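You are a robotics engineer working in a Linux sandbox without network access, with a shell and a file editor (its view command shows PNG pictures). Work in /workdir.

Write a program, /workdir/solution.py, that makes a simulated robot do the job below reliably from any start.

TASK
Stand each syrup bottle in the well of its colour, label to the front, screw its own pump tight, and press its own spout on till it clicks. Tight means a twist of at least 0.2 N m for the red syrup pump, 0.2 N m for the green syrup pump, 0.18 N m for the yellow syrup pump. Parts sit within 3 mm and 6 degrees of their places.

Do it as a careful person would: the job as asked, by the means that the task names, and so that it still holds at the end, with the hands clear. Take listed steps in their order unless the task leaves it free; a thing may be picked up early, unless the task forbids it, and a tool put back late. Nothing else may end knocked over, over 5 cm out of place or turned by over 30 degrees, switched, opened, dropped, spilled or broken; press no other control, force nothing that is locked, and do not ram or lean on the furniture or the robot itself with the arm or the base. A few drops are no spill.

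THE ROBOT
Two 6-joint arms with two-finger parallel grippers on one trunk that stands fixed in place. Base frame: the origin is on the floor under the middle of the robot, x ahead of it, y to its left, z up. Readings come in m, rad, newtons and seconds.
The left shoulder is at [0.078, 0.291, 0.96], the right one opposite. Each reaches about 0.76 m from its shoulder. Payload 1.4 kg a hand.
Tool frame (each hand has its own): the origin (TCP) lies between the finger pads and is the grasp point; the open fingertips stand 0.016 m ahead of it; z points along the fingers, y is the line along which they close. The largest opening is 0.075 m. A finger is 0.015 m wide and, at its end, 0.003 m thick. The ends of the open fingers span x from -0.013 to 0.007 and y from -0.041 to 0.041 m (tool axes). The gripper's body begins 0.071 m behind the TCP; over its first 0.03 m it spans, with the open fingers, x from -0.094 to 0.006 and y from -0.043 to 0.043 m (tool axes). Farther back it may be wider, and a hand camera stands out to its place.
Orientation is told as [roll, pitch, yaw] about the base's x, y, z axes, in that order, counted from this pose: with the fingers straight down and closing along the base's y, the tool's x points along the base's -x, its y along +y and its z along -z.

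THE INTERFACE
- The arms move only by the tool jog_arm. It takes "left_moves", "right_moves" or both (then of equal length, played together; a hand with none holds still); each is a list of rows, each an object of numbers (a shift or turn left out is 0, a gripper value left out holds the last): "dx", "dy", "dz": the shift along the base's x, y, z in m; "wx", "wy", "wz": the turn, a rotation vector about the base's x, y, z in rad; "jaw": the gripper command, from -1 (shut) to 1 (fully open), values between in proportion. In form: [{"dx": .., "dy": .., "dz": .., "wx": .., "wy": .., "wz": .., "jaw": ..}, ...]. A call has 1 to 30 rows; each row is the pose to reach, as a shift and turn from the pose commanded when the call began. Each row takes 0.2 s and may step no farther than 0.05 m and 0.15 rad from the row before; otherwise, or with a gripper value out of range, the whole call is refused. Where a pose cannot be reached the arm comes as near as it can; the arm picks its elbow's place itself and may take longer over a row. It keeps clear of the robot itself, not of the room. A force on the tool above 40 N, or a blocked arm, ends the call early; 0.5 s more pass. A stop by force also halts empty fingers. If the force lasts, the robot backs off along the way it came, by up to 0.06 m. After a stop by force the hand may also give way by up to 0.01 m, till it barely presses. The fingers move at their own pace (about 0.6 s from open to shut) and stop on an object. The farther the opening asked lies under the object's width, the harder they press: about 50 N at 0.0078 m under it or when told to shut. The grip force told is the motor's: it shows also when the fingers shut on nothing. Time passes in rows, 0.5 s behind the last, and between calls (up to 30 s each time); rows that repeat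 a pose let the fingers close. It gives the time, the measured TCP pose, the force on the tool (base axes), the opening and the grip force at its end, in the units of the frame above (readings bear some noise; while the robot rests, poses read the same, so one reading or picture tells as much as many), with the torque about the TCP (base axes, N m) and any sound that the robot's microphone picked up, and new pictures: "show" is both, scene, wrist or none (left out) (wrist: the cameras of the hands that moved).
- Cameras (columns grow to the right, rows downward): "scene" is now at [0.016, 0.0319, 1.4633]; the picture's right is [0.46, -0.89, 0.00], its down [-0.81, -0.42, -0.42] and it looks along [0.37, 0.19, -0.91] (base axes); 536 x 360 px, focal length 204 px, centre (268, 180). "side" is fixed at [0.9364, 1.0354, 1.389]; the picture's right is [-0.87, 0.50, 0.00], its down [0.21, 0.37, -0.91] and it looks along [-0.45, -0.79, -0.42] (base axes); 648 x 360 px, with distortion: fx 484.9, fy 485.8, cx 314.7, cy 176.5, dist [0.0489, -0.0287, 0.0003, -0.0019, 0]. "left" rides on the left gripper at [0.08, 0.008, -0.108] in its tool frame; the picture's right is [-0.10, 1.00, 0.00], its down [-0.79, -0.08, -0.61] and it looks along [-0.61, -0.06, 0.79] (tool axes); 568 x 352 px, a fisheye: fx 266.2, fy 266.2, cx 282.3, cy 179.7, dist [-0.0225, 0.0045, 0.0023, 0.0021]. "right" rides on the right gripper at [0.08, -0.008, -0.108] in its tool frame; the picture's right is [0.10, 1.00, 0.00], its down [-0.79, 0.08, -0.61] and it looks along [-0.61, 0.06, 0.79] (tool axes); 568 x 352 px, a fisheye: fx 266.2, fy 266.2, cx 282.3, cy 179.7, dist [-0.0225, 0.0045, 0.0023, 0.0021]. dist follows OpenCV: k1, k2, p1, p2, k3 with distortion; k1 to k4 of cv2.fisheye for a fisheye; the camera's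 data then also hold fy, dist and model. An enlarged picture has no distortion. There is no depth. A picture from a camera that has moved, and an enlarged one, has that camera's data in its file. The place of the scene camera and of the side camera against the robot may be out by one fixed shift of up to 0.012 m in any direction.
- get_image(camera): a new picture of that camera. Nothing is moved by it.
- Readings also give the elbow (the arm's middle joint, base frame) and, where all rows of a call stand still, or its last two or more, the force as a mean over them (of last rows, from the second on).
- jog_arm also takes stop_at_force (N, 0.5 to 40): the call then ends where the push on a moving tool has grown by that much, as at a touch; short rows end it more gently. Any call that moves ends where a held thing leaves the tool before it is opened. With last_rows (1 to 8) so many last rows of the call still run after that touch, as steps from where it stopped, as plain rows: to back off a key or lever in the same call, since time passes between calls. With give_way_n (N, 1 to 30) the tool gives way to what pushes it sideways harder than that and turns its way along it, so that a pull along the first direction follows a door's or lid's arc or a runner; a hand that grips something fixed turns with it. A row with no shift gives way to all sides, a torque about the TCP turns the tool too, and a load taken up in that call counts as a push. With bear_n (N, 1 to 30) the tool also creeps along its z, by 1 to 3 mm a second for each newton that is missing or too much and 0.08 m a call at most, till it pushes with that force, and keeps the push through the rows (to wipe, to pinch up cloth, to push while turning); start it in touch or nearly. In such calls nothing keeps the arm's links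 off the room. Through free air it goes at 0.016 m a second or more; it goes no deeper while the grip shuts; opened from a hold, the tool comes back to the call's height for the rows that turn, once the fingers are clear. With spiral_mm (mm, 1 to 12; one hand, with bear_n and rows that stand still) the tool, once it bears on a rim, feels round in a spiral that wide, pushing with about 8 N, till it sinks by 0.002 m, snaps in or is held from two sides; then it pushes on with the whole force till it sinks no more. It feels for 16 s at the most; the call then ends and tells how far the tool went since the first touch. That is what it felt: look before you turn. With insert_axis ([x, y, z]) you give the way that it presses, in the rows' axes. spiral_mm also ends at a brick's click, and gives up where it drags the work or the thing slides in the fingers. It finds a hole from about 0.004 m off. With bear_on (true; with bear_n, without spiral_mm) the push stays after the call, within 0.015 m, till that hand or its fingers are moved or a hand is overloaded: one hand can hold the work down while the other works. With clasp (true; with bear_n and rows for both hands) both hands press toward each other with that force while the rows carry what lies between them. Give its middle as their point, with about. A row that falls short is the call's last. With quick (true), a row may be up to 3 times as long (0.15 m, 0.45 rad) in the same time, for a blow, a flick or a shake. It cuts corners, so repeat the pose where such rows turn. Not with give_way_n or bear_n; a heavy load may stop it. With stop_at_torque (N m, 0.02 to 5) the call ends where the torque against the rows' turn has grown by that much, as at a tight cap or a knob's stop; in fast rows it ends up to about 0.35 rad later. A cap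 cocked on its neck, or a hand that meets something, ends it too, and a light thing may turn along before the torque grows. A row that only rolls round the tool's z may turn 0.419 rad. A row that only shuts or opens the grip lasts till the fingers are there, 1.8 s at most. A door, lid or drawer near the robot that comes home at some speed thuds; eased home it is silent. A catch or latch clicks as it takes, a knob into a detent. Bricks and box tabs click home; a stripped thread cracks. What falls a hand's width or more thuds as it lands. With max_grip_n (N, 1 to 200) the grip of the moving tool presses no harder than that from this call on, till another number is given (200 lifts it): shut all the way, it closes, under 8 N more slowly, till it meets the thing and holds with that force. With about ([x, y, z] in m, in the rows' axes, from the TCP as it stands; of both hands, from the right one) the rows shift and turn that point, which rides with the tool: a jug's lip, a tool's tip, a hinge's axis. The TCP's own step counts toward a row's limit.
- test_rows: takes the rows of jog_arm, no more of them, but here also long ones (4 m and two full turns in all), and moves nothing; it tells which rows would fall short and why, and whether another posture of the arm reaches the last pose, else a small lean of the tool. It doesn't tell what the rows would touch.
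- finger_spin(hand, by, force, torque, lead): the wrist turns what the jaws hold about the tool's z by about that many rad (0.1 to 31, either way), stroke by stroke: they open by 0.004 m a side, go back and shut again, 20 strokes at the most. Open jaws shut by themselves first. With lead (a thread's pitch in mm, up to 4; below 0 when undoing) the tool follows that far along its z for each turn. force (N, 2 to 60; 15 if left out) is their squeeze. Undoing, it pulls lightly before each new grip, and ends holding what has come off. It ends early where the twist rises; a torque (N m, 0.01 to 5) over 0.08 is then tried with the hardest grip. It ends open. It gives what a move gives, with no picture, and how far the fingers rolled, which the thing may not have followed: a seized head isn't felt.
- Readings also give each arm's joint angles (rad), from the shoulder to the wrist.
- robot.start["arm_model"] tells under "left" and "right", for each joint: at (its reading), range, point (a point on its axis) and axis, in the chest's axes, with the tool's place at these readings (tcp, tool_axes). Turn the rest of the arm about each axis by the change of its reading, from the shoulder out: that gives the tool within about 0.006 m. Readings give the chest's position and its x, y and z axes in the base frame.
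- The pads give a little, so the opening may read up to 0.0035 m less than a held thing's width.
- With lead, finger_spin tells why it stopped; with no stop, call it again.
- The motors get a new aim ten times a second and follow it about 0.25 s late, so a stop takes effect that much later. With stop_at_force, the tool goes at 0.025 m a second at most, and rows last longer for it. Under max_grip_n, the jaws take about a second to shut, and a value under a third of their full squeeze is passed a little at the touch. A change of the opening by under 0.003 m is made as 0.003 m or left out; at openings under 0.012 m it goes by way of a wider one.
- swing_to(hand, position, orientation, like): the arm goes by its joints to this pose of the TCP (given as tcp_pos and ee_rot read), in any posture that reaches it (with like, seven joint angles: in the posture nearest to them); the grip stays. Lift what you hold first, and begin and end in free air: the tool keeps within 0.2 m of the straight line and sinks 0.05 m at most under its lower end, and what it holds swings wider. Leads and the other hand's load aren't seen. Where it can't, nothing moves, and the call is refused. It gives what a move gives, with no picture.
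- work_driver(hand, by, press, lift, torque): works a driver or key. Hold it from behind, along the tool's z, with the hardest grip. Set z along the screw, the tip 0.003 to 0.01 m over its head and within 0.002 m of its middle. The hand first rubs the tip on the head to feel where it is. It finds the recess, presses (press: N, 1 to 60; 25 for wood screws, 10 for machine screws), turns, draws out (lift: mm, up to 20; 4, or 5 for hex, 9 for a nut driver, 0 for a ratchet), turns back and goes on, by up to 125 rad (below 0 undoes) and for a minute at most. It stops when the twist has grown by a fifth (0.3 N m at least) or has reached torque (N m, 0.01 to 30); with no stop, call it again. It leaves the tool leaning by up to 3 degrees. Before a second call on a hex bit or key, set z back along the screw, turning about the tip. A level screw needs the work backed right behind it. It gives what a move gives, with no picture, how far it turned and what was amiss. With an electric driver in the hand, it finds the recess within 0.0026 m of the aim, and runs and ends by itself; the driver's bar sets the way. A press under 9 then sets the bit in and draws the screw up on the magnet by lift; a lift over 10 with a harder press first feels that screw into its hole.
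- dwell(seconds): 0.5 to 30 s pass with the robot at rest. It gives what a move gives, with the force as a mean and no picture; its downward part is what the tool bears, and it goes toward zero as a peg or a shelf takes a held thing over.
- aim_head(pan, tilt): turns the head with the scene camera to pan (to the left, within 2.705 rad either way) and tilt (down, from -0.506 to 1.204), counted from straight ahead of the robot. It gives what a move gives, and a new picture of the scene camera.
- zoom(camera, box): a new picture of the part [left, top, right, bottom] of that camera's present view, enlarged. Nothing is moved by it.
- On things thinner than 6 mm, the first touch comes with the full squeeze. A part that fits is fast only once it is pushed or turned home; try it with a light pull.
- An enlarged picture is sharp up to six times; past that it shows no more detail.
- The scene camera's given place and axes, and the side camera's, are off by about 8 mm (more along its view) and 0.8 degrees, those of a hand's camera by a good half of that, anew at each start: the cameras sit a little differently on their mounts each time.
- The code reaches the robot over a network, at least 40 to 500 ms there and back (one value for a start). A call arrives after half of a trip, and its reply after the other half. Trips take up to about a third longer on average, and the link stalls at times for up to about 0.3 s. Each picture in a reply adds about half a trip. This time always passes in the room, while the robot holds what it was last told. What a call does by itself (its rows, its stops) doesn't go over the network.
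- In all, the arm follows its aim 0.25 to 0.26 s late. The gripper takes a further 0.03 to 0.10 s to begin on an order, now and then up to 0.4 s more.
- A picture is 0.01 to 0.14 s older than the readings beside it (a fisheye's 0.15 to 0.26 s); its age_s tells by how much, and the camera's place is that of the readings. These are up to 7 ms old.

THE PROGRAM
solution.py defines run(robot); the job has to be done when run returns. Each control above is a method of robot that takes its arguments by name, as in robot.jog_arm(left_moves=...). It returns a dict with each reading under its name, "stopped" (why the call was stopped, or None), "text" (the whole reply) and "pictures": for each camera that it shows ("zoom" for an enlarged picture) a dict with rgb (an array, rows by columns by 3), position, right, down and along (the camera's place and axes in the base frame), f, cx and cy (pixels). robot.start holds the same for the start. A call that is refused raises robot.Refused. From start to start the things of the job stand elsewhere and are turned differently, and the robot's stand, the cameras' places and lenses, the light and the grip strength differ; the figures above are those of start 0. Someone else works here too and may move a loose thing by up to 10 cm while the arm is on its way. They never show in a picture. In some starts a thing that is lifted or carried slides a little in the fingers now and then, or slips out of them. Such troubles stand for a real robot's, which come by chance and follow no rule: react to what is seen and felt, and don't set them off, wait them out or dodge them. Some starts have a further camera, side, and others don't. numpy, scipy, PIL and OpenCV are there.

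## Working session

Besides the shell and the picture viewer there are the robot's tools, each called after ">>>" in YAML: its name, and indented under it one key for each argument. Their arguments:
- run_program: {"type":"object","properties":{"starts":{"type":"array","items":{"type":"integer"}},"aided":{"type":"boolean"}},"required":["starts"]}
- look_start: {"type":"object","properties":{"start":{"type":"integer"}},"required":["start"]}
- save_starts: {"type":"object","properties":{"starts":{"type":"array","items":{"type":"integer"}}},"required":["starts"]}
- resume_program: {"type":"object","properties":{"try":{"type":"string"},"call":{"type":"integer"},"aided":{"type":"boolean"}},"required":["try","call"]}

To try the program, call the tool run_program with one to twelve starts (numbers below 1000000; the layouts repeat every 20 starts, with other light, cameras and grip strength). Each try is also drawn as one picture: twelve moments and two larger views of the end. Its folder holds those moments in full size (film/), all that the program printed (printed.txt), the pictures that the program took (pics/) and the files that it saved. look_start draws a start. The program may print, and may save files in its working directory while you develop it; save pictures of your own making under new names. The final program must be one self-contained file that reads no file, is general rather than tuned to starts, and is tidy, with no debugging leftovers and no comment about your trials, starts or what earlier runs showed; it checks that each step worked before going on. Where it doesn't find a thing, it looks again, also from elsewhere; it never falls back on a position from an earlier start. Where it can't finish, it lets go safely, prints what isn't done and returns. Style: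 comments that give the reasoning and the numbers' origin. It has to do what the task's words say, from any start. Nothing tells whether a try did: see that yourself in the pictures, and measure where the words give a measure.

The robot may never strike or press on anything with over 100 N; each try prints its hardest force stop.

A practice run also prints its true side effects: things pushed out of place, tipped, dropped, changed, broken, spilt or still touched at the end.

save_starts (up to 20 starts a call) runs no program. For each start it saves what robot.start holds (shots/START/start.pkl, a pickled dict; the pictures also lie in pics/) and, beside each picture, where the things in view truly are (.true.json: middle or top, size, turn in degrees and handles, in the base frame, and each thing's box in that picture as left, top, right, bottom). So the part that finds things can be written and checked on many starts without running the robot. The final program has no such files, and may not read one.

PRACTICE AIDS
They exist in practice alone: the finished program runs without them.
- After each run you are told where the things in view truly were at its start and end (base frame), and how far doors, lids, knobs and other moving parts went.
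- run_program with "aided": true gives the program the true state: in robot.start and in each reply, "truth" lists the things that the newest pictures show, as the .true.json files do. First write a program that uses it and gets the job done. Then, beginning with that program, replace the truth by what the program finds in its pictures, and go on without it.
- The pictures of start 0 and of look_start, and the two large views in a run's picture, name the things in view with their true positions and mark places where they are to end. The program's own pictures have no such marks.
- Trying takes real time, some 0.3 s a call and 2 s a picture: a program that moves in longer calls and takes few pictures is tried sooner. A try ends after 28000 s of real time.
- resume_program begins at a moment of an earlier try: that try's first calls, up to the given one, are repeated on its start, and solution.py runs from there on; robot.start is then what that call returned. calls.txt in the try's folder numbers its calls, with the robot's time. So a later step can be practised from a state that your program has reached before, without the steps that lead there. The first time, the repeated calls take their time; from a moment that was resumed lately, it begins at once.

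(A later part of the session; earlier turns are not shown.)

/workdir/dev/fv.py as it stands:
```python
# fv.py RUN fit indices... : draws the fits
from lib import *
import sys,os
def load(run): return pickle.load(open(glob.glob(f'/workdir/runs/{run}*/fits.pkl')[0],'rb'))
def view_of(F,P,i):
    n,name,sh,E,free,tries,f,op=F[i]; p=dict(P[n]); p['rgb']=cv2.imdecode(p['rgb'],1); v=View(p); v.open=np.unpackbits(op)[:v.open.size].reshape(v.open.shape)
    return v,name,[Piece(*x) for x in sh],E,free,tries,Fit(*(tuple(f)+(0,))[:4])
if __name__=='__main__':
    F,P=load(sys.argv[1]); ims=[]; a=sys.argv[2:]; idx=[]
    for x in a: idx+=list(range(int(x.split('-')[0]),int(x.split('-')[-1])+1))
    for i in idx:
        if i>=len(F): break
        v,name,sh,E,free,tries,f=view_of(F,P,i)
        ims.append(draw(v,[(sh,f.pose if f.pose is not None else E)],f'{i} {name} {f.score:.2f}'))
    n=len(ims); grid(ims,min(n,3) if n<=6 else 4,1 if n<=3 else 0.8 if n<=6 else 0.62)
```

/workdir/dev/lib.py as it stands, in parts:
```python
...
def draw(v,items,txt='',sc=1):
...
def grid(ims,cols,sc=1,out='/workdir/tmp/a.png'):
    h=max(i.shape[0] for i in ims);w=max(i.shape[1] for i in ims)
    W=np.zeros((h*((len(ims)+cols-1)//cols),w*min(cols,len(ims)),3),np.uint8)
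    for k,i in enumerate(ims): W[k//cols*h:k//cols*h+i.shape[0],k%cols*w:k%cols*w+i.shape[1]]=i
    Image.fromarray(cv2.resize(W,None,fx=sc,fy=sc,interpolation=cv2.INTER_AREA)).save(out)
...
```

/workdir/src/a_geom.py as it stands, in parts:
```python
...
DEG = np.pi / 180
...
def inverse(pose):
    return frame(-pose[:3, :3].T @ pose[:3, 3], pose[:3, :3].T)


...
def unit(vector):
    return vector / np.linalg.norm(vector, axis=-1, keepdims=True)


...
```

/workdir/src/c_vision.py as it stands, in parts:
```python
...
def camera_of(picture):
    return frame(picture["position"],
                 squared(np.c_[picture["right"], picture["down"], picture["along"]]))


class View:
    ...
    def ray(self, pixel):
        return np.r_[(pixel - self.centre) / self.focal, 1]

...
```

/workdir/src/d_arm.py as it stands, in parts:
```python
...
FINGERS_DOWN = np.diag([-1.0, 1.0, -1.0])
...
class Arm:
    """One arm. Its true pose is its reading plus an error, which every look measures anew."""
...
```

```bash
cd /workdir && sed -n '/#27 /,/#40 /p' runs/018_start0/log.txt | cut -c1-190; cd dev; cat > t13.py <<'P'
from fv import *
class R: pass
r=R(); r.start=pickle.load(open('../shots/0/start.pkl','rb')); a=Arm(r,'left')
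F,P=load('020')
for n in (24,26,28,30,32):
    T=camera_of(P[n])@inverse(a.mount)
    print(n,T[:3,3],Rotation.from_matrix(T[:3,:3]@FINGERS_DOWN).as_euler('xyz')/DEG,P[n]['f'],P[n]['cx'],P[n]['cy'],P[n].get('age_s'))
for i in (7,8,10,12): print(i,(camera_of(P[F[i][0]])@F[i][6][0])[:3,3])
P
python3 t13.py; python3 fv.py 020 7 8 10
```

```text
  fit10 #27 check_load the yellow bottle f363 score 1.00 shown 0.86 m 0.57 d [-0.12 -0.1  -0.14] [-0.01  0.18 -0.27] 0.18s
  fit11 #27 fit the stand f363 score 0.79 shown 0.71 m 0.91 d [-0.6   1.33  0.07] [0.17 0.08 0.24] 0.25s
  #28 t45 l n8 to [-8.27  3.85 -8.51] [ 0.55 -0.61  0.48]  at [367.9  90.8 845. ] w47.3 F [1.9, -0.6, -1.4] T [0.03, 0.06, 0.0]  
  fit12 #29 check_load the yellow bottle f373 score 1.00 shown 0.86 m 0.54 d [-0.07 -0.08  0.23] [-0.11 -0.14  0.01] 0.20s
  fit13 #29 fit the stand f373 score 0.79 shown 0.75 m 0.90 d [ 1.37 -2.16  0.62] [ 0.06 -0.11 -0.26] 0.29s
off [-4.45  1.27 -2.19] [-1. -1.  0.]
  #30 t50 l n17 to [-16.99  -2.1   -7.73] [-0.06 -0.34  0.22] {'stop_at_force': 12} at [355.3  87.3 838.6] w47.3 F [1.4, -0.6, -0.3] T [-0.01, -0.02, 0.01]  
off (13, -3.4, 6.5) [ 4.17  3.86 -0.2 ] [ 1.4 -0.6 -0.3] None
  #31 t54 l n20 to [10.36 -0.91 -7.76] [0.59 6.97 0.29] {'stop_at_force': 12} at [365.4  86.6 833.1] w47.3 F [-1.2, 1.4, -0.3] T [-0.03, 0.04, 0.0]  
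off (6, -3.4, 12) [4.29 4.95 2.62] [-1.2  1.4 -0.3] None
  #32 t58 l n17 to [13.4  -1.17 -8.93] [0.51 5.97 0.25] {'stop_at_force': 12} at [374.6  85.6 822.2] w47.3 F [-2.4, 0.8, -0.9] T [0.02, 0.04, 0.01]  
off (0, 0, 18) [0.32 0.4  1.01] [-2.4  0.8 -0.9] None
  #33 t61 l n12 to [  0.   0. -13.] [ 0. -0.  0.] {'stop_at_force': 12} at [374.6  85.6 815.1] w47.3 F [-1.1, 2.1, 4.1] T [-0.09, 0.04, -0.01] stopped in row 12 (left hand): the force on the
off (0, 0, 31) [0.17 0.01 6.9 ] [-1.1  2.1  4.1] stopped in row 12 (l
  fit14 #34 check_load the yellow bottle f373 score 1.00 shown 0.83 m 0.83 d [ 0.11  0.2  -0.17] [0.14 0.1  0.23] 0.17s
  fit15 #34 fit the stand f373 score 0.82 shown 0.61 m 0.91 d [-1.79 -0.19  2.39] [-0.4   0.04  0.18] 0.23s
off end [1.41 0.33 0.61] [ 1.04 -0.08  0.81] [-1.1  2.1  4.1]
  #35 t63 l n3 to [0. 0. 0.] [0. 0. 0.]  at [374.5  85.6 815.1] w64.5 F [0.6, -0.3, 0.2] T [0.0, 0.01, 0.0]  
  #36 t66 l n10 to [-21.34  22.06  84.63] [ 0.01 -0.   -0.03]  at [354.4 106.5 897.3] w64.5 F [0.6, -0.4, -1.3] T [-0.04, -0.02, 0.02]  
  fit16 #37 fit the stand f408 score 0.83 shown 0.94 m 0.91 d [-0.19 -0.05  1.  ] [-0.1  -0.08 -0.09] 0.33s
  fit17 #37 fit the yellow bottle f408 score 0.98 shown 1.00 m 0.81 d [ 1.09 -0.18 -0.08] [-0.07 -0.24  0.78] 0.14s
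  TRUE yellow syrup bottle [0.372, 0.076, 0.799] -138.0 0 [0.739, 0.859]
[ 1.09 -0.18 -0.08]
  #38 t71 l n17 to [-130.41  402.84   97.33] [ 4.47  1.87 88.47]  at [221.9 512.9 994.9] w64.5 F [-0.8, -1.3, -0.9] T [-0.02, 0.0, 0.01]  
  #39 t76 r n19 to [188.09 307.86 -63.53] [-3.9  -9.59 40.64]  at [ 402.1 -192.   936. ] w49.9 F [-0.9, -0.5, -0.2] T [0.01, 0.04, 0.04]  
  fit18 #40 fit the yellow pump f916 score 0.91 shown 1.00 m 0.87 d [ 1.27 -1.38 -8.52] [-0.67  3.09 -0.  ] 0.21s
24 [ 0.5496 -0.0945  0.7551] [ -1.5381 -33.0508 -36.9281] 915.4 358.4 303.6 0.195
26 [0.3887 0.0879 0.9245] [ -0.5111 -35.9124 -83.5657] 325.4 256.0 392.4 0.194
28 [0.3851 0.0886 0.9212] [ -0.836  -35.3844 -85.9689] 659.1 331.6 452.0 0.205
30 [0.3699 0.0889 0.9023] [ -3.384  -34.8594 -85.2939] 692.2 332.0 443.4 0.201
32 [0.3716 0.0841 0.9004] [ -3.1098 -35.3144 -84.9682] 668.7 332.5 444.7 0.198
7 [0.4396 0.1324 0.7654]
8 [0.3804 0.074  0.845 ]
10 [0.3695 0.0775 0.8364]
12 [0.3714 0.0771 0.8356]
```

View /workdir/tmp/a.png

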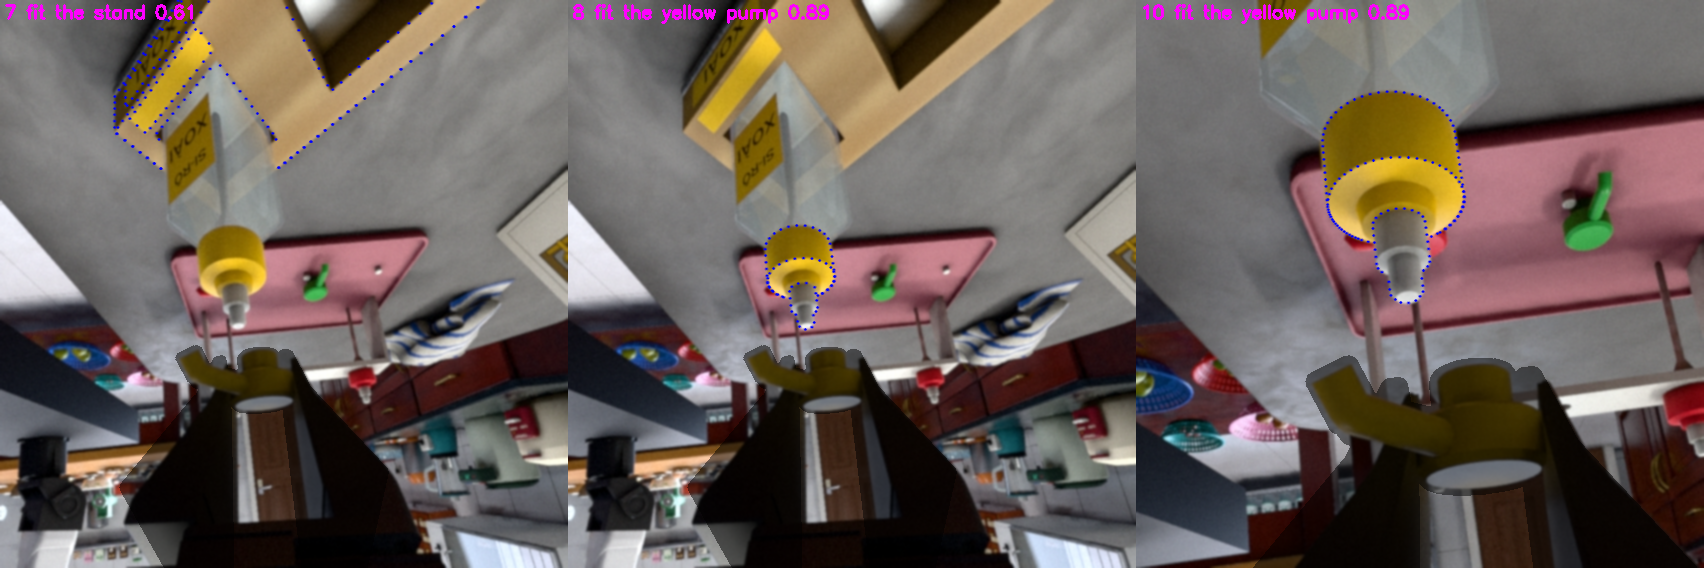

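```bash
cd /workdir/dev; cat > t13.py <<'P'
from fv import *
F,P=load('020')
for i in (7,10,12,14):
    v=view_of(F,P,i)[0]
    n,lab,st,ce=cv2.connectedComponentsWithStats((v.maps['green']>0.6).astype(np.uint8))
    k=[k for k in range(1,n) if st[k,4]>100 and ce[k,0]>300 and 100<ce[k,1]<330]; k=max(k,key=lambda k:st[k,4])
    d=v.camera[:3,:3]@v.ray(ce[k]); print(i,ce[k],v.camera[:3,3],v.camera[:3,3]+d*(0.748-v.camera[2,3])/d[2], np.degrees([np.arctan2(d[1],d[0]),np.arcsin(unit(d)[2])]))
P
python3 t13.py; ls ../runs/020*/pics | tail -30 | tr '\n' ' '; cat ../runs/020*/pics/$(ls ../runs/020*/pics | grep json | tail -8 | head -1)
```

```text
7 [316.5972 286.3704] [0.3841 0.2161 0.9644] [ 0.4732 -0.1034  0.748 ] [-74.416  -33.1222]
10 [454.2933 219.1145] [0.3865 0.2165 0.9622] [ 0.4551 -0.0803  0.748 ] [-76.976  -35.1165]
12 [514.6977 232.8592] [0.3746 0.2165 0.944 ] [ 0.4553 -0.0767  0.748 ] [-74.6121 -32.8044]
14 [503.1089 235.3896] [0.375  0.212  0.9411] [ 0.4549 -0.0763  0.748 ] [-74.5185 -32.8408]
239_scene.json 239_scene.png 241_zoom.json 241_zoom.png 243_zoom.json 243_zoom.png 246_zoom.json 246_zoom.png 257_zoom.json 257_zoom.png 259_zoom.json 259_zoom.png 261_zoom.json 261_zoom.png 263_zoom.json 263_zoom.png 265_zoom.json 265_zoom.png 267_zoom.json 267_zoom.png 269_zoom.json 269_zoom.png 271_zoom.json 271_zoom.png 274_zoom.json 274_zoom.png 276_zoom.json 276_zoom.png 278_zoom.json 278_zoom.png {"position": [0.3746, 0.2165, 0.944], "right": [0.9995, -0.0324, 0.0067], "down": [-0.016, -0.2956, 0.9551], "along": [-0.0289, -0.9548, -0.296], "f": 692.2, "cx": 332.0, "cy": 443.4, "age_s": 0.201}
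```

```bash
cd /workdir && sed -n '/^off 35/,/^left 0/p' runs/018_start0/log.txt | grep fit | cut -c1-130; grep -B4 '^off 35' runs/018_start0/log.txt | cut -c1-130;  cd dev; cat > t12.py <<'P'
from fv import *
F,P=load('018'); ims=[]
for idx in ((35,36,37),(38,39),):
    items=[]
    for i in idx:
        v,name,sh,E,free,tries,f=view_of(F,P,i); items.append((sh,f.pose)); print(i,name,F[i][0])
    v.open[:]=1
    ims.append(draw(v,items,str(i),1.5)[:,150:750])
grid(ims,2)
P
python3 t12.py
```

```text
  fit34 #60 check_load the yellow pump f482 score 0.93 shown 0.67 m 0.92 d [ 0.03  0.06 -0.04] [0.06 0.14 0.  ] 0.12s
  fit35 #60 fit the stand f482 score 1.00 shown 0.69 m 0.94 d [-0.61 -0.38 -0.54] [-0.01 -0.03  0.05] 0.30s
  fit36 #60 fit the yellow bottle f482 score 0.94 shown 0.82 m 0.83 d [ 0.02 -0.02  0.02] [-0.18  0.13  0.01] 0.14s
  fit37 #62 check_load the yellow pump f481 score 0.98 shown 0.68 m 0.92 d [ 0.1  -0.06 -0.08] [-0.07  0.04  0.  ] 0.12s
  fit38 #62 fit the stand f481 score 1.00 shown 0.69 m 0.94 d [-0.6  -0.13 -0.12] [0.07 0.24 0.07] 0.31s
  fit39 #62 fit the yellow bottle f481 score 0.91 shown 0.67 m 0.80 d [-0.07  0.03 -0.03] [-0.02 -0.02  0.04] 0.11s
  fit40 #69 fit the stand f560 score 1.00 shown 1.00 m 0.95 d [2.13 1.67 0.18] [ 0.38  0.14 -0.23] 0.49s
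  fit41 #69 fit the yellow pump f560 score 0.91 shown 1.00 m 0.87 d [1.09 2.58 0.45] [-0.06  0.41 -0.  ] 0.13s
  #57 t106 r n12 to [ -0.79  -0.03 -69.06] [-0.29 -0.01 -0.01] {'stop_at_force': 8} at [378.   67.5 914. ] w32.8 F [-0.4, 0.2, -0.
  fit31 #58 check_load the yellow pump f488 score 0.79 shown 0.68 m 0.86 d [-0.2   0.02 -0.02] [-0.01  0.42 -0.  ] 0.12s
  fit32 #58 fit the stand f488 score 0.98 shown 0.67 m 0.92 d [-0.65 -0.25 -2.04] [-0.06 -0.03  0.01] 0.29s
  fit33 #58 fit the yellow bottle f488 score 0.92 shown 1.00 m 0.77 d [-0.   -0.64 -0.05] [-0.15  0.18  0.12] 0.13s
off 35 [-0.04  0.59 39.77] [0.12 0.06 0.2 ] [-0.4  0.2 -0.8]
35 fit the stand 60
36 fit the yellow bottle 60
37 check_load the yellow pump 62
38 fit the stand 62
39 fit the yellow bottle 62
```

View /workdir/tmp/a.png

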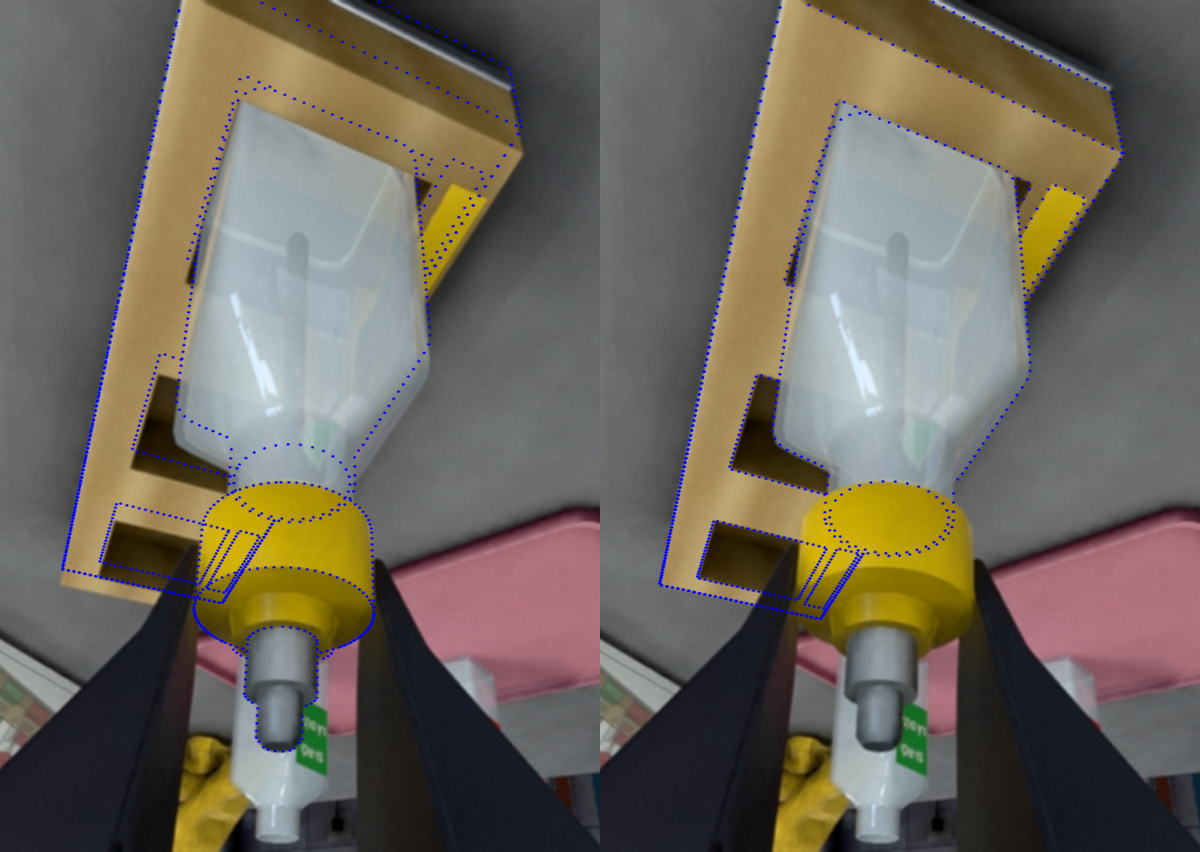

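```bash
cd /workdir; ls; wc -l src/*.py dev/*.py; cat dev/build.sh
```

```text
dev
pics
runs
shots
solution.py
src
start0
tmp
   109 src/a_geom.py
   159 src/b_shapes.py
   235 src/c_vision.py
   144 src/d_arm.py
    87 src/e_things.py
   117 src/f_plan.py
   183 src/g_hands.py
    53 dev/ba.py
    43 dev/base.py
    23 dev/d1.py
    14 dev/d2.py
    13 dev/d3.py
    22 dev/d4.py
    14 dev/d5.py
    49 dev/d6.py
    46 dev/dims.py
    29 dev/e1.py
    46 dev/e2.py
    25 dev/e3.py
    12 dev/e4.py
    33 dev/e5.py
    15 dev/fv.py
    74 dev/harness.py
    36 dev/kin.py
    29 dev/lib.py
     6 dev/look.py
    13 dev/mont.py
    15 dev/rb.py
    21 dev/reach.py
    11 dev/rect.py
    10 dev/summ.py
    10 dev/summ2.py
    28 dev/t1.py
    44 dev/t10.py
    13 dev/t11.py
     9 dev/t12.py
     7 dev/t13.py
    25 dev/t2.py
    35 dev/t3.py
    29 dev/t4.py
    18 dev/t5.py
    11 dev/t6.py
    11 dev/t7.py
    30 dev/t8.py
    12 dev/t9.py
    55 dev/v0.py
    17 dev/wl.py
    29 dev/x1.py
    14 dev/x2.py
    29 dev/x3.py
    51 dev/x4.py
    14 dev/x5.py
    27 dev/x6.py
    23 dev/x7.py
  2227 total
#!/bin/bash
# build.sh [experiment file] : solution.py with the harness
cd /workdir
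python3 - "$@" <<'P'
import glob,sys
s="\n\n".join(open(f).read() for f in sorted(glob.glob('src/[a-y]_*.py')))
for a in sys.argv[1:]:
    if a!='final': s+="\n\n"+open('dev/'+a).read()
if 'final' not in sys.argv: s+=open('dev/harness.py').read()
open('solution.py','w').write(s); compile(s,'solution.py','exec')
P
```

```bash
cd /workdir; cat src/a_geom.py src/b_shapes.py
```

```text
import itertools
from collections import namedtuple

import cv2
import numpy as np
from scipy.spatial.transform import Rotation

MM = 1e-3
DEG = np.pi / 180
COLOURS = ("red", "green", "yellow")
UP = np.array([0.0, 0.0, 1.0])


# ---------------------------------------------------------------- poses (4 x 4 matrices)

def turn(vector):
    return Rotation.from_rotvec(vector).as_matrix()


def turn_vector(matrix):
    return Rotation.from_matrix(matrix[:3, :3]).as_rotvec()


def squared(axes):
    """The rotation that is nearest to these rounded axes."""
    left, _, right = np.linalg.svd(axes)
    return left @ right


def frame(place=(0, 0, 0), axes=np.eye(3)):
    pose = np.eye(4)
    pose[:3, :3], pose[:3, 3] = axes, place
    return pose


def upright(place, yaw=0.0):
    return frame(place, turn(yaw * UP))


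def inverse(pose):
    return frame(-pose[:3, :3].T @ pose[:3, 3], pose[:3, :3].T)


def carry(pose, points):
    return np.asarray(points) @ pose[:3, :3].T + pose[:3, 3]


def each(matrices, vectors):
    return (matrices @ vectors[..., None])[..., 0]


def raised(pose, height):
    return frame(height * UP) @ pose


def offset(start, end):
    """The shift and the turn (about the pose's own origin, in base axes) between two poses."""
    return np.r_[end[:3, 3] - start[:3, 3], turn_vector(end[:3, :3] @ start[:3, :3].T)]


def nudged(poses, by):
    poses = poses.copy()
    poses[..., :3, 3] += by[:3]
    poses[..., :3, :3] = turn(by[3:]) @ poses[..., :3, :3]
    return poses


def between(path, shift, angle):
    """Poses along a path, without its first, no farther apart than this shift and angle."""
    poses = []
    for start, end in zip(path, path[1:]):
        steps = max(1, int(np.ceil(max(np.divide(apart(start, end), (shift, angle))))))
        poses += [nudged(start, offset(start, end) * (k + 1) / steps) for k in range(steps)]
    return poses


def unit(vector):
    return vector / np.linalg.norm(vector, axis=-1, keepdims=True)


def wrap(angle):
    return (angle + np.pi) % (2 * np.pi) - np.pi


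def heading(angle):
    return np.array([np.cos(angle), np.sin(angle), 0.0])


def yaw_of(pose):
    """The turn about the vertical of a pose that is nearly upright."""
    return np.arctan2(pose[1, 0] - pose[0, 1], pose[0, 0] + pose[1, 1])


def swing(start, end):
    """The smallest rotation that takes one direction to another."""
    axis = np.cross(unit(start), unit(end))
    size = np.linalg.norm(axis)
    return turn(axis * np.arctan2(size, unit(start) @ unit(end)) / max(size, 1e-12))


def lean_of(pose):
    return np.arccos(np.clip(pose[2, 2], -1, 1))


def apart(a, b):
    """The distance and the angle between two poses."""
    return np.linalg.norm(a[:3, 3] - b[:3, 3]), np.linalg.norm(turn_vector(inverse(a) @ b))


# ---------------------------------------------------------------- the things' shapes
#
# A shape is a list of convex pieces, each a cloud of points with a paint. All sizes are in mm,
# measured in enlarged pictures. A thing's z is up and its x points from its front to its back.
# A piece hides the outline of the pieces of its own and of lower layers. One with a `facing`
# is flat and shows from that side only. A "cover" only hides. Two paints are mere lines, which
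# hide nothing: "edge" stands for any contrast at all, and "rim" for a thin bright line.

Piece = namedtuple("Piece", "points paint layer facing")
LINES = ("edge", "rim")

WELL_PITCH = 85 * MM
WELL_DEPTH = 28 * MM
STAND_HEIGHT = 37 * MM
BOTTLE_WIDTH = 48 * MM
BOTTLE_HEIGHT = 120 * MM
COLLAR_WIDTH = 34 * MM
TUBE_LENGTH = 95 * MM           # below the collar's lower edge, the pump's origin
PUMP_HEIGHT = 44 * MM           # above it
HEAD_WIDTH = 28 * MM
SPOUT_HEIGHT = 22 * MM


def piece(points, paint, layer=0, facing=None):
    return Piece(np.array(points, float) * MM, paint, layer, facing)


def ring(radius, z, square=0.0):
    """A circle, or with `square` a square of that half-width whose corners have that radius."""
    angles = (np.arange(48) + 0.5) * np.pi / 24
    around = np.c_[np.cos(angles), np.sin(angles)]
    return np.c_[around * radius + np.sign(around) * max(square - radius, 0), np.full(48, z)]


def drum(radius, low, high):
    return np.vstack([ring(radius, low), ring(radius, high)])


def rod(start, end, radius):
    circle = ring(radius, 0) @ swing(UP, np.subtract(end, start)).T
    return np.vstack([circle + start, circle + end])


def box(xs, ys, zs):
    return np.array(list(itertools.product(xs, ys, zs)), float)


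def placed(shape, pose, paint=None, rise=0):
    """A shape as a part of a larger one."""
    return [Piece(carry(pose, p.points), paint or p.paint, p.layer + rise,
                  None if p.facing is None else pose[:3, :3] @ p.facing) for p in shape]


def well(colour):
    """Where a bottle's foot belongs, seen from the middle of the stand's top."""
    return frame([0, (1 - COLOURS.index(colour)) * WELL_PITCH, -WELL_DEPTH])


def stand_shape():
    shape = [piece(box((-40.9, 40.9), (-123.9, 123.9), (-27.5, 0)), "wood"),
             piece(box((-40.9, 40.9), (-123.9, 123.9), (0,)), "edge", 1)]
    for colour in COLOURS:
        y = well(colour)[1, 3] / MM
        shape += [piece(box((-24.85, 24.85), (y - 24.85, y + 24.85), (0,)), "edge", 2),
                  piece(box((-39, -29), (y - 27, y + 27), (0.4,)), colour, 2),
                  piece(box((-41.4,), (y - 26.8, y + 26.8), (-22.6, -5)), colour, 2, (-1, 0, 0))]
    return shape


def bottle_shape(colour=None, whole=True):
    """The bottle, or the part that shows above a well; without a colour, the glass alone."""
    low = 1 if whole else WELL_DEPTH / MM
    shape = [piece(np.vstack([ring(8, low, 24), ring(8, 88.3, 24), ring(13, 102)]), "glass"),
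             piece(drum(13, 102, 120), "glass"),
             piece(ring(12, 120), "rim", 1)]
    if whole:
        shape.append(piece(ring(7.3, -0.3, 22.8), "rim", 1))
    if colour:
        shape.append(piece(box((-24.2,), (-17, 17), (37, 81.2)), colour, 2, (-1, 0, 0)))
    return shape


def pump_shape(colour, whole=True):
    """The pump, or the part that shows above the rack or a bottle."""
    shape = [piece(drum(17, 0, 18.2), colour, 1),
             piece(drum(10, 18.2, 24), colour, 1),
             piece(ring(17, 18.2), "edge", 2),
             piece(drum(6.5, 24, 34.5), "white", 2),
             piece(np.vstack([drum(4, 34.5, 42.5), ring(2.8, 44)]), "white", 2)]
    if whole:
        shape += [piece(drum(3, -95, -24), "white"),
                  piece(np.vstack([drum(7, -17, 0), ring(3, -24)]), "cover")]
    return shape


def spout_shape(colour):
    return [piece(drum(8.2, 0, 10.5), colour),
            piece(np.vstack([drum(14, 10.5, 19.5), ring(12, 22)]), colour),
            piece(ring(12, 22), "edge", 1),
            piece(rod((-12, 0, 15.4), (-34.4, 0, 15.4), 3.6), colour),
            piece(rod((-34.4, 0, 15.4), (-39.4, 0, 8), 3.6), colour)]


def rack_shape():
    return [piece(box((-120, 120), (-22, 22), (-8, 0)), "white")]


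def finger_shape(opening):
    """Both fingers in the tool's frame: the thin end, and the wedge behind it."""
    shape = []
    for side in (-1, 1):
        def cut(z, back, inner, outer):
            return box((back, 5), side * (opening / MM / 2 + np.array([inner, outer])), (z,))
        knee = cut(-11, -31, 1, 7.7)
        shape += [piece(np.vstack([cut(16, -6, 0.1, 2.8), cut(2, -18.5, 0.1, 4), knee]), "black"),
                  piece(np.vstack([knee, cut(-50, -63, 2.9, 23.8)]), "black")]
    return shape


def outline(shape, eye, step):
    """Points on the shape's edges as they show from `eye`, about `step` apart.

    Gives the points, their tangents and their paints. A convex piece's edge is the hull of its
    picture; that is taken through a lens aimed at the shape, so that no point lies behind it.
    """
    lens = swing(UP, unit(np.vstack([p.points for p in shape]) - eye).mean(0))

    def flat(points):
        rays = (points - eye) @ lens
        return rays[:, :2] / np.maximum(rays[:, 2:], 1e-3)

    loops = []
    for p in shape:
        if p.facing is None or unit(eye - p.points.mean(0)) @ p.facing > 0.15:
            hull = cv2.convexHull(np.float32(flat(p.points) * 1e3), returnPoints=False)[:, 0]
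            loop = p.points[np.r_[hull, hull[0]]]
            corners = flat(loop)
            outward = unit(np.diff(corners, axis=0) @ [[0, -1], [1, 0]] + 1e-12)
            loops.append((p, loop, outward, (outward * corners[1:]).sum(1)))
    points, tangents, paints = [np.zeros((0, 3))], [np.zeros((0, 3))], []
    for p, loop, _, _ in loops:
        if p.paint == "cover":
            continue
        run = np.r_[0, np.cumsum(np.linalg.norm(np.diff(loop, axis=0), axis=1))]
        stops = np.arange(step / 2, run[-1], step)
        side = np.searchsorted(run, stops) - 1
        along = unit(loop[side + 1] - loop[side])
        spots = loop[side] + along * (stops - run[side])[:, None]
        seen = np.ones(len(spots), bool)
        margin = 0.5 * MM / np.linalg.norm(spots.mean(0) - eye)
        for other, _, outward, reach in loops:
            if other is not p and other.layer >= p.layer and other.paint not in LINES:
                seen &= (flat(spots) @ outward.T - reach).max(1) > margin
        points.append(spots[seen])
        tangents.append(along[seen])
        paints += [p.paint] * seen.sum()
    return np.vstack(points), np.vstack(tangents), np.array(paints)
```

```bash
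cd /workdir; cat src/c_vision.py
```

```text
# ---------------------------------------------------------------- fitting shapes to pictures

Fit = namedtuple("Fit", "pose score shown merit")
PAINTS = COLOURS + ("wood", "glass", "rim", "white", "black")
SEARCHED = 160          # outline points that a coarse search scores
NO_FIT = Fit(None, 0.0, 0.0, -np.inf)


def ramp(values, low, high):
    return np.clip((values - low) / (high - low), 0, 1)


def sample(image, pixels):
    return cv2.remap(image, np.float32(pixels), None, cv2.INTER_LINEAR,
                     borderMode=cv2.BORDER_REPLICATE)


def freedom(lean, yaw, across, height, pivot=(0, 0, 0), azimuth=0.0):
    """How far a pose may be out, as one-sigma twists in the thing's own frame.

    `lean` and `across` may be pairs, for the axis along the azimuth and the one square to it.
    """
    both = np.ones(2)
    twists = np.kron(np.eye(2), turn(azimuth * UP)) * np.r_[lean * both, yaw, across * both, height]
    twists[3:, :3] = np.cross(pivot, twists[:3, :3].T).T
    return twists


def twisted(pose, twist):
    return pose @ frame(twist[3:], turn(twist[:3]))


def camera_of(picture):
    return frame(picture["position"],
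                 squared(np.c_[picture["right"], picture["down"], picture["along"]]))


class View:
    """A picture without distortion. Poses in it are told in the camera's frame."""

    def __init__(self, picture):
        self.focal = picture["f"]
        self.centre = np.array([picture["cx"], picture["cy"]]) - 0.5
        self.camera = camera_of(picture)
        self.rgb = cv2.GaussianBlur(np.float32(picture["rgb"]), (0, 0), 0.8)
        self.size = np.array(self.rgb.shape[1::-1])
        self.open = np.ones(self.rgb.shape[:2], np.uint8)
        self.maps = self.paint_maps()

    def paint_maps(self):
        """For each paint, a picture that is higher by about 1 inside it than outside."""
        # The table, the card and the floor are grey, which tells the light's cast.
        pixels = self.rgb[::4, ::4].reshape(-1, 3)
        top, low = pixels.max(1), pixels.min(1)
        grey = pixels[(low > 45) & (top < 240) & (low > 0.8 * top)]
        cast = np.median(grey / grey.mean(1, keepdims=True), 0) if len(grey) > 200 else np.ones(3)
        r, g, b = cv2.split(self.rgb / np.float32(cast))
        top, low = np.maximum(np.maximum(r, g), b) + 8, np.minimum(np.minimum(r, g), b) + 8
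        # Hue is the colour's lead over the other channels as a share of the brightness, so
        # shade leaves it alone. The pink trays reach 0.3 in red and the wood 0.45 in yellow.
        warm = (np.minimum(r, g) - b) / top
        tan = ramp(r - g, -0.04 * top, 0.02 * top)
        return {"red": ramp((r - np.maximum(g, b)) / top, 0.3, 0.5) * ramp(warm, 0.3, 0.2),
                "green": ramp((g - np.maximum(r, b)) / top, 0.1, 0.3),
                "yellow": ramp(warm, 0.3, 0.52) * tan,
                "wood": ramp(warm, 0.06, 0.18) * tan,
                # Frosted glass adds a white haze, which lifts the darkest channel by a tenth.
                "glass": np.log(low) / 0.12,
                "rim": np.log(low) / 0.1,
                "white": np.log(low) / 0.5,
                "black": -np.log(top) / 0.6}

    def project(self, points):
        return points[..., :2] / np.maximum(points[..., 2:], 1e-3) * self.focal + self.centre

    def ray(self, pixel):
        return np.r_[(pixel - self.centre) / self.focal, 1]

    def hide(self, shape, pose, margin=1.5 * MM):
        """Leaves what lies behind this shape out of all later fits."""
        for p in shape:
            points = carry(pose, p.points)
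            if points[:, 2].min() > 0.01:
                hull = cv2.convexHull(np.int32(self.project(points)))
                cv2.fillConvexPoly(self.open, hull, 0)
                width = 2 * margin * self.focal / points[:, 2].mean()
                cv2.polylines(self.open, [hull], True, 0, max(1, int(width)))

    def shows(self, pixels):
        spots = np.clip(np.int32(pixels + 0.5), 0, self.size - 1)
        inside = ((pixels > 2) & (pixels < self.size - 3)).all(-1)
        return inside & (self.open[spots[..., 1], spots[..., 0]] > 0)

    def edges(self, shape, pose, step):
        """The outline's points, their pixels, their outward normals there and their paints."""
        points, tangents, paints = outline(shape, inverse(pose)[:3, 3], step)
        ahead = carry(pose, points)[:, 2] > 0.02
        points, tangents, paints = points[ahead], tangents[ahead], paints[ahead]
        pixels = self.project(carry(pose, points))
        along = self.project(carry(pose, points + 0.1 * MM * tangents)) - pixels
        return points, pixels, unit(along @ [[0, -1], [1, 0]] + 1e-12), paints

    def contrast(self, shape, pose, twists, reach):
        """For each twist of the pose, how well the paints end where the outline says.

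        The paints are compared `reach` inside and outside of the outline.
        """
        points, _, normals, paints = self.edges(shape, pose, 2 * MM)
        chosen = np.flatnonzero(np.isin(paints, PAINTS))
        if len(chosen) < 8:
            return np.zeros(len(twists))
        chosen = chosen[::len(chosen) // SEARCHED + 1]
        points, normals, paints = points[chosen], normals[chosen], paints[chosen]
        spread = max(1.0, reach * self.focal / np.median(carry(pose, points)[:, 2]))
        axes = np.float32(pose[:3, :3] @ turn(twists[:, :3]))
        places = np.float32(carry(pose, twists[:, 3:]))
        total, weights = 0.0, 0.0
        for paint in set(paints):
            mine = paints == paint
            pixels = np.float32(self.project(
                np.float32(points[mine]) @ axes.transpose(0, 2, 1) + places[:, None]))
            level = self.blurred(paint, spread / 2)
            inner, outer = (sample(level, pixels + np.float32(s * spread * normals[mine]))
                            for s in (-1, 1))
            if paint == "rim":
                inner, outer = sample(level, pixels), np.maximum(inner, outer)
            # Chance edges match glass far more often than they match a colour.
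            weight = 0.5 if paint in ("glass", "wood") else 1.0
            total += weight * (np.clip(inner - outer, -0.3, 1) * self.shows(pixels)).sum(1)
            weights += weight * mine.sum()
        return total / weights

    def blurred(self, paint, sigma):
        key = (paint, round(2 * np.log2(sigma)))
        if key not in self.maps:
            self.maps[key] = cv2.GaussianBlur(self.maps[paint], (0, 0), 2 ** (key[1] / 2))
        return self.maps[key]

    def search(self, shape, pose, free, tries):
        """The best pose within about 2.5 sigma: random poses, then ever finer ones near the best."""
        chance = np.random.default_rng(0)
        amounts = chance.normal(size=(tries, 6)) * 1.2
        amounts[0] = 0
        arm = np.ptp(np.vstack([p.points for p in shape]), axis=0).max() / 2
        moves = np.linalg.norm(free[3:], axis=0) + arm * np.linalg.norm(free[:3], axis=0)
        for reach in (3 * MM, 2.4 * MM, 1.8 * MM, 1.3 * MM, 1 * MM):
            scores = self.contrast(shape, pose, amounts @ free.T, reach)
            scores -= 0.004 * (amounts ** 2).sum(1)
            best = amounts[np.argsort(-scores)[:16]]
            steps = np.minimum(0.5, 0.8 * reach / np.maximum(moves, 1e-9))
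            amounts = np.repeat(best, min(60, tries // 16), 0)
            amounts = np.vstack([best, amounts + chance.normal(size=amounts.shape) * steps])
        return twisted(pose, free @ best[0]), scores.max()

    def nearest_edges(self, pixels, normals, paints, span, depth):
        """How far along each normal the fitting edge lies, and whether there is one."""
        offsets = np.arange(-span - 2, span + 2.1, 0.5)
        lines = pixels[:, None] + offsets[:, None] * normals[:, None]
        sideways = (normals @ [[0, 1], [-1, 0]])[:, None]

        def profile(image, out=0.0):
            return sum(sample(image, lines + out * normals[:, None] + s * sideways)
                       for s in (-1.5, 0, 1.5)) / 3

        rgb = profile(self.rgb)
        slope = np.linalg.norm(rgb[:, 5:-3] - rgb[:, 3:-5], axis=2)
        merit = ramp(slope, 2, 14)
        for paint in set(paints) & set(PAINTS):
            mine = paints == paint
            level = profile(self.maps[paint])[mine]
            # A white part in shade may also be darker than what lies behind it.
            merit[mine] = np.maximum(ramp(level[:, :-8] - level[:, 8:], 0.1, 0.7),
                                     merit[mine] * 0.6 * (paint == "white"))
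            if paint == "glass":
                slope[mine] = level[:, 3:-5] - level[:, 5:-3]
            if paint == "rim":
                width = max(2.0, 1.5 * MM * self.focal / depth)
                smooth = self.blurred(paint, width / 4)
                inner, middle, outer = (profile(smooth, s * width)[mine, 4:-4] for s in (-1, 0, 1))
                slope[mine] = middle - (inner + outer) / 2
                merit[mine] = ramp(middle - np.maximum(inner, outer), 0.0, 0.7)
        before, here, after = slope[:, :-2], slope[:, 1:-1], slope[:, 2:]
        offsets = offsets[5:-5]
        merit = merit[:, 1:-1] * (here >= before) * (here > after)
        merit *= (0.7 + 0.3 * here / (here.max(1, keepdims=True) + 1e-6))
        merit *= np.exp(-(offsets / span) ** 2)
        at = np.arange(len(pixels)), merit.argmax(1)
        peak = (before - after)[at] / np.minimum((before - 2 * here + after)[at], -1e-6)
        return offsets[at[1]] + np.clip(peak, -1, 1) / 4, merit[at] > 0.08

    def refine(self, shape, pose, expected, free, spans):
        """Draws the outline onto the picture's edges, looking for them within ever fewer pixels."""
        stiffness = np.linalg.inv(free @ free.T + 1e-12 * np.eye(6))
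        depth = np.linalg.norm(carry(pose, shape[0].points.mean(0)))
        step = np.clip(6 * depth / self.focal, 1 * MM, 4 * MM)
        for span in spans:
            points, pixels, normals, paints = self.edges(shape, pose, step)
            shown = self.shows(pixels)
            if shown.sum() < 20:
                return NO_FIT
            points, pixels, normals, paints = (a[shown] for a in (points, pixels, normals, paints))
            offsets, found = self.nearest_edges(pixels, normals, paints, span, depth)
            target = (normals * pixels).sum(1) + offsets
            coloured = np.isin(paints, COLOURS)
            # Neighbouring points err together, so each counts as if good to 1.5 px only, and
            # the faint, doubled edges of glass to 3 px.
            trust = 1 / np.where(paints == "glass", 3.0, 1.5) ** 2
            # Only a colour's edge is sure to be the right one when it is found far off.
            doubt = np.where(coloured, span / 3, min(span / 4, 2))
            for _ in range(4):
                seen = carry(pose, points)
                miss = target - (normals * self.project(seen)).sum(1)
                pull = np.c_[normals, -(normals * seen[:, :2]).sum(1) / seen[:, 2]]
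                pull = (pull * self.focal / seen[:, 2:]) @ pose[:3, :3]
                slopes = np.c_[np.cross(points, pull), pull]
                weights = found * trust / (1 + (miss / doubt) ** 2)
                back = inverse(pose) @ expected
                strayed = np.r_[turn_vector(back), back[:3, 3]]
                pose = twisted(pose, np.linalg.solve(slopes.T * weights @ slopes + stiffness,
                                                     slopes.T * weights @ miss + stiffness @ strayed))
        # From close by, the shapes' own errors of half a millimetre come to more than 1.5 px.
        close = max(1.5, 0.5 * MM * self.focal / depth)
        merit = np.average(found * np.exp(-(miss / close) ** 2), weights=trust)
        # The surest paint that is in view decides whether the thing is there at all.
        judges = coloured if coloured.sum() >= 20 else np.ones(len(paints), bool)
        return Fit(pose, (found & (abs(miss) < close))[judges].mean(), shown.mean(),
                   merit - 0.002 * strayed @ stiffness @ strayed)

    def find(self, shape, expected, free, tries=3000):
        """The best fit of a shape near where it is expected."""
        searched = self.search(shape, expected, free, tries)[0]
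        wide, narrow = (20, 14, 10, 7, 5, 3.5, 2.5, 2.5), (7, 5, 3.5, 2.5, 2.5)
        return max((self.refine(shape, pose, expected, free, spans)
                    for pose, spans in ((searched, wide), (searched, narrow), (expected, narrow))),
                   key=lambda fit: fit.merit)
```

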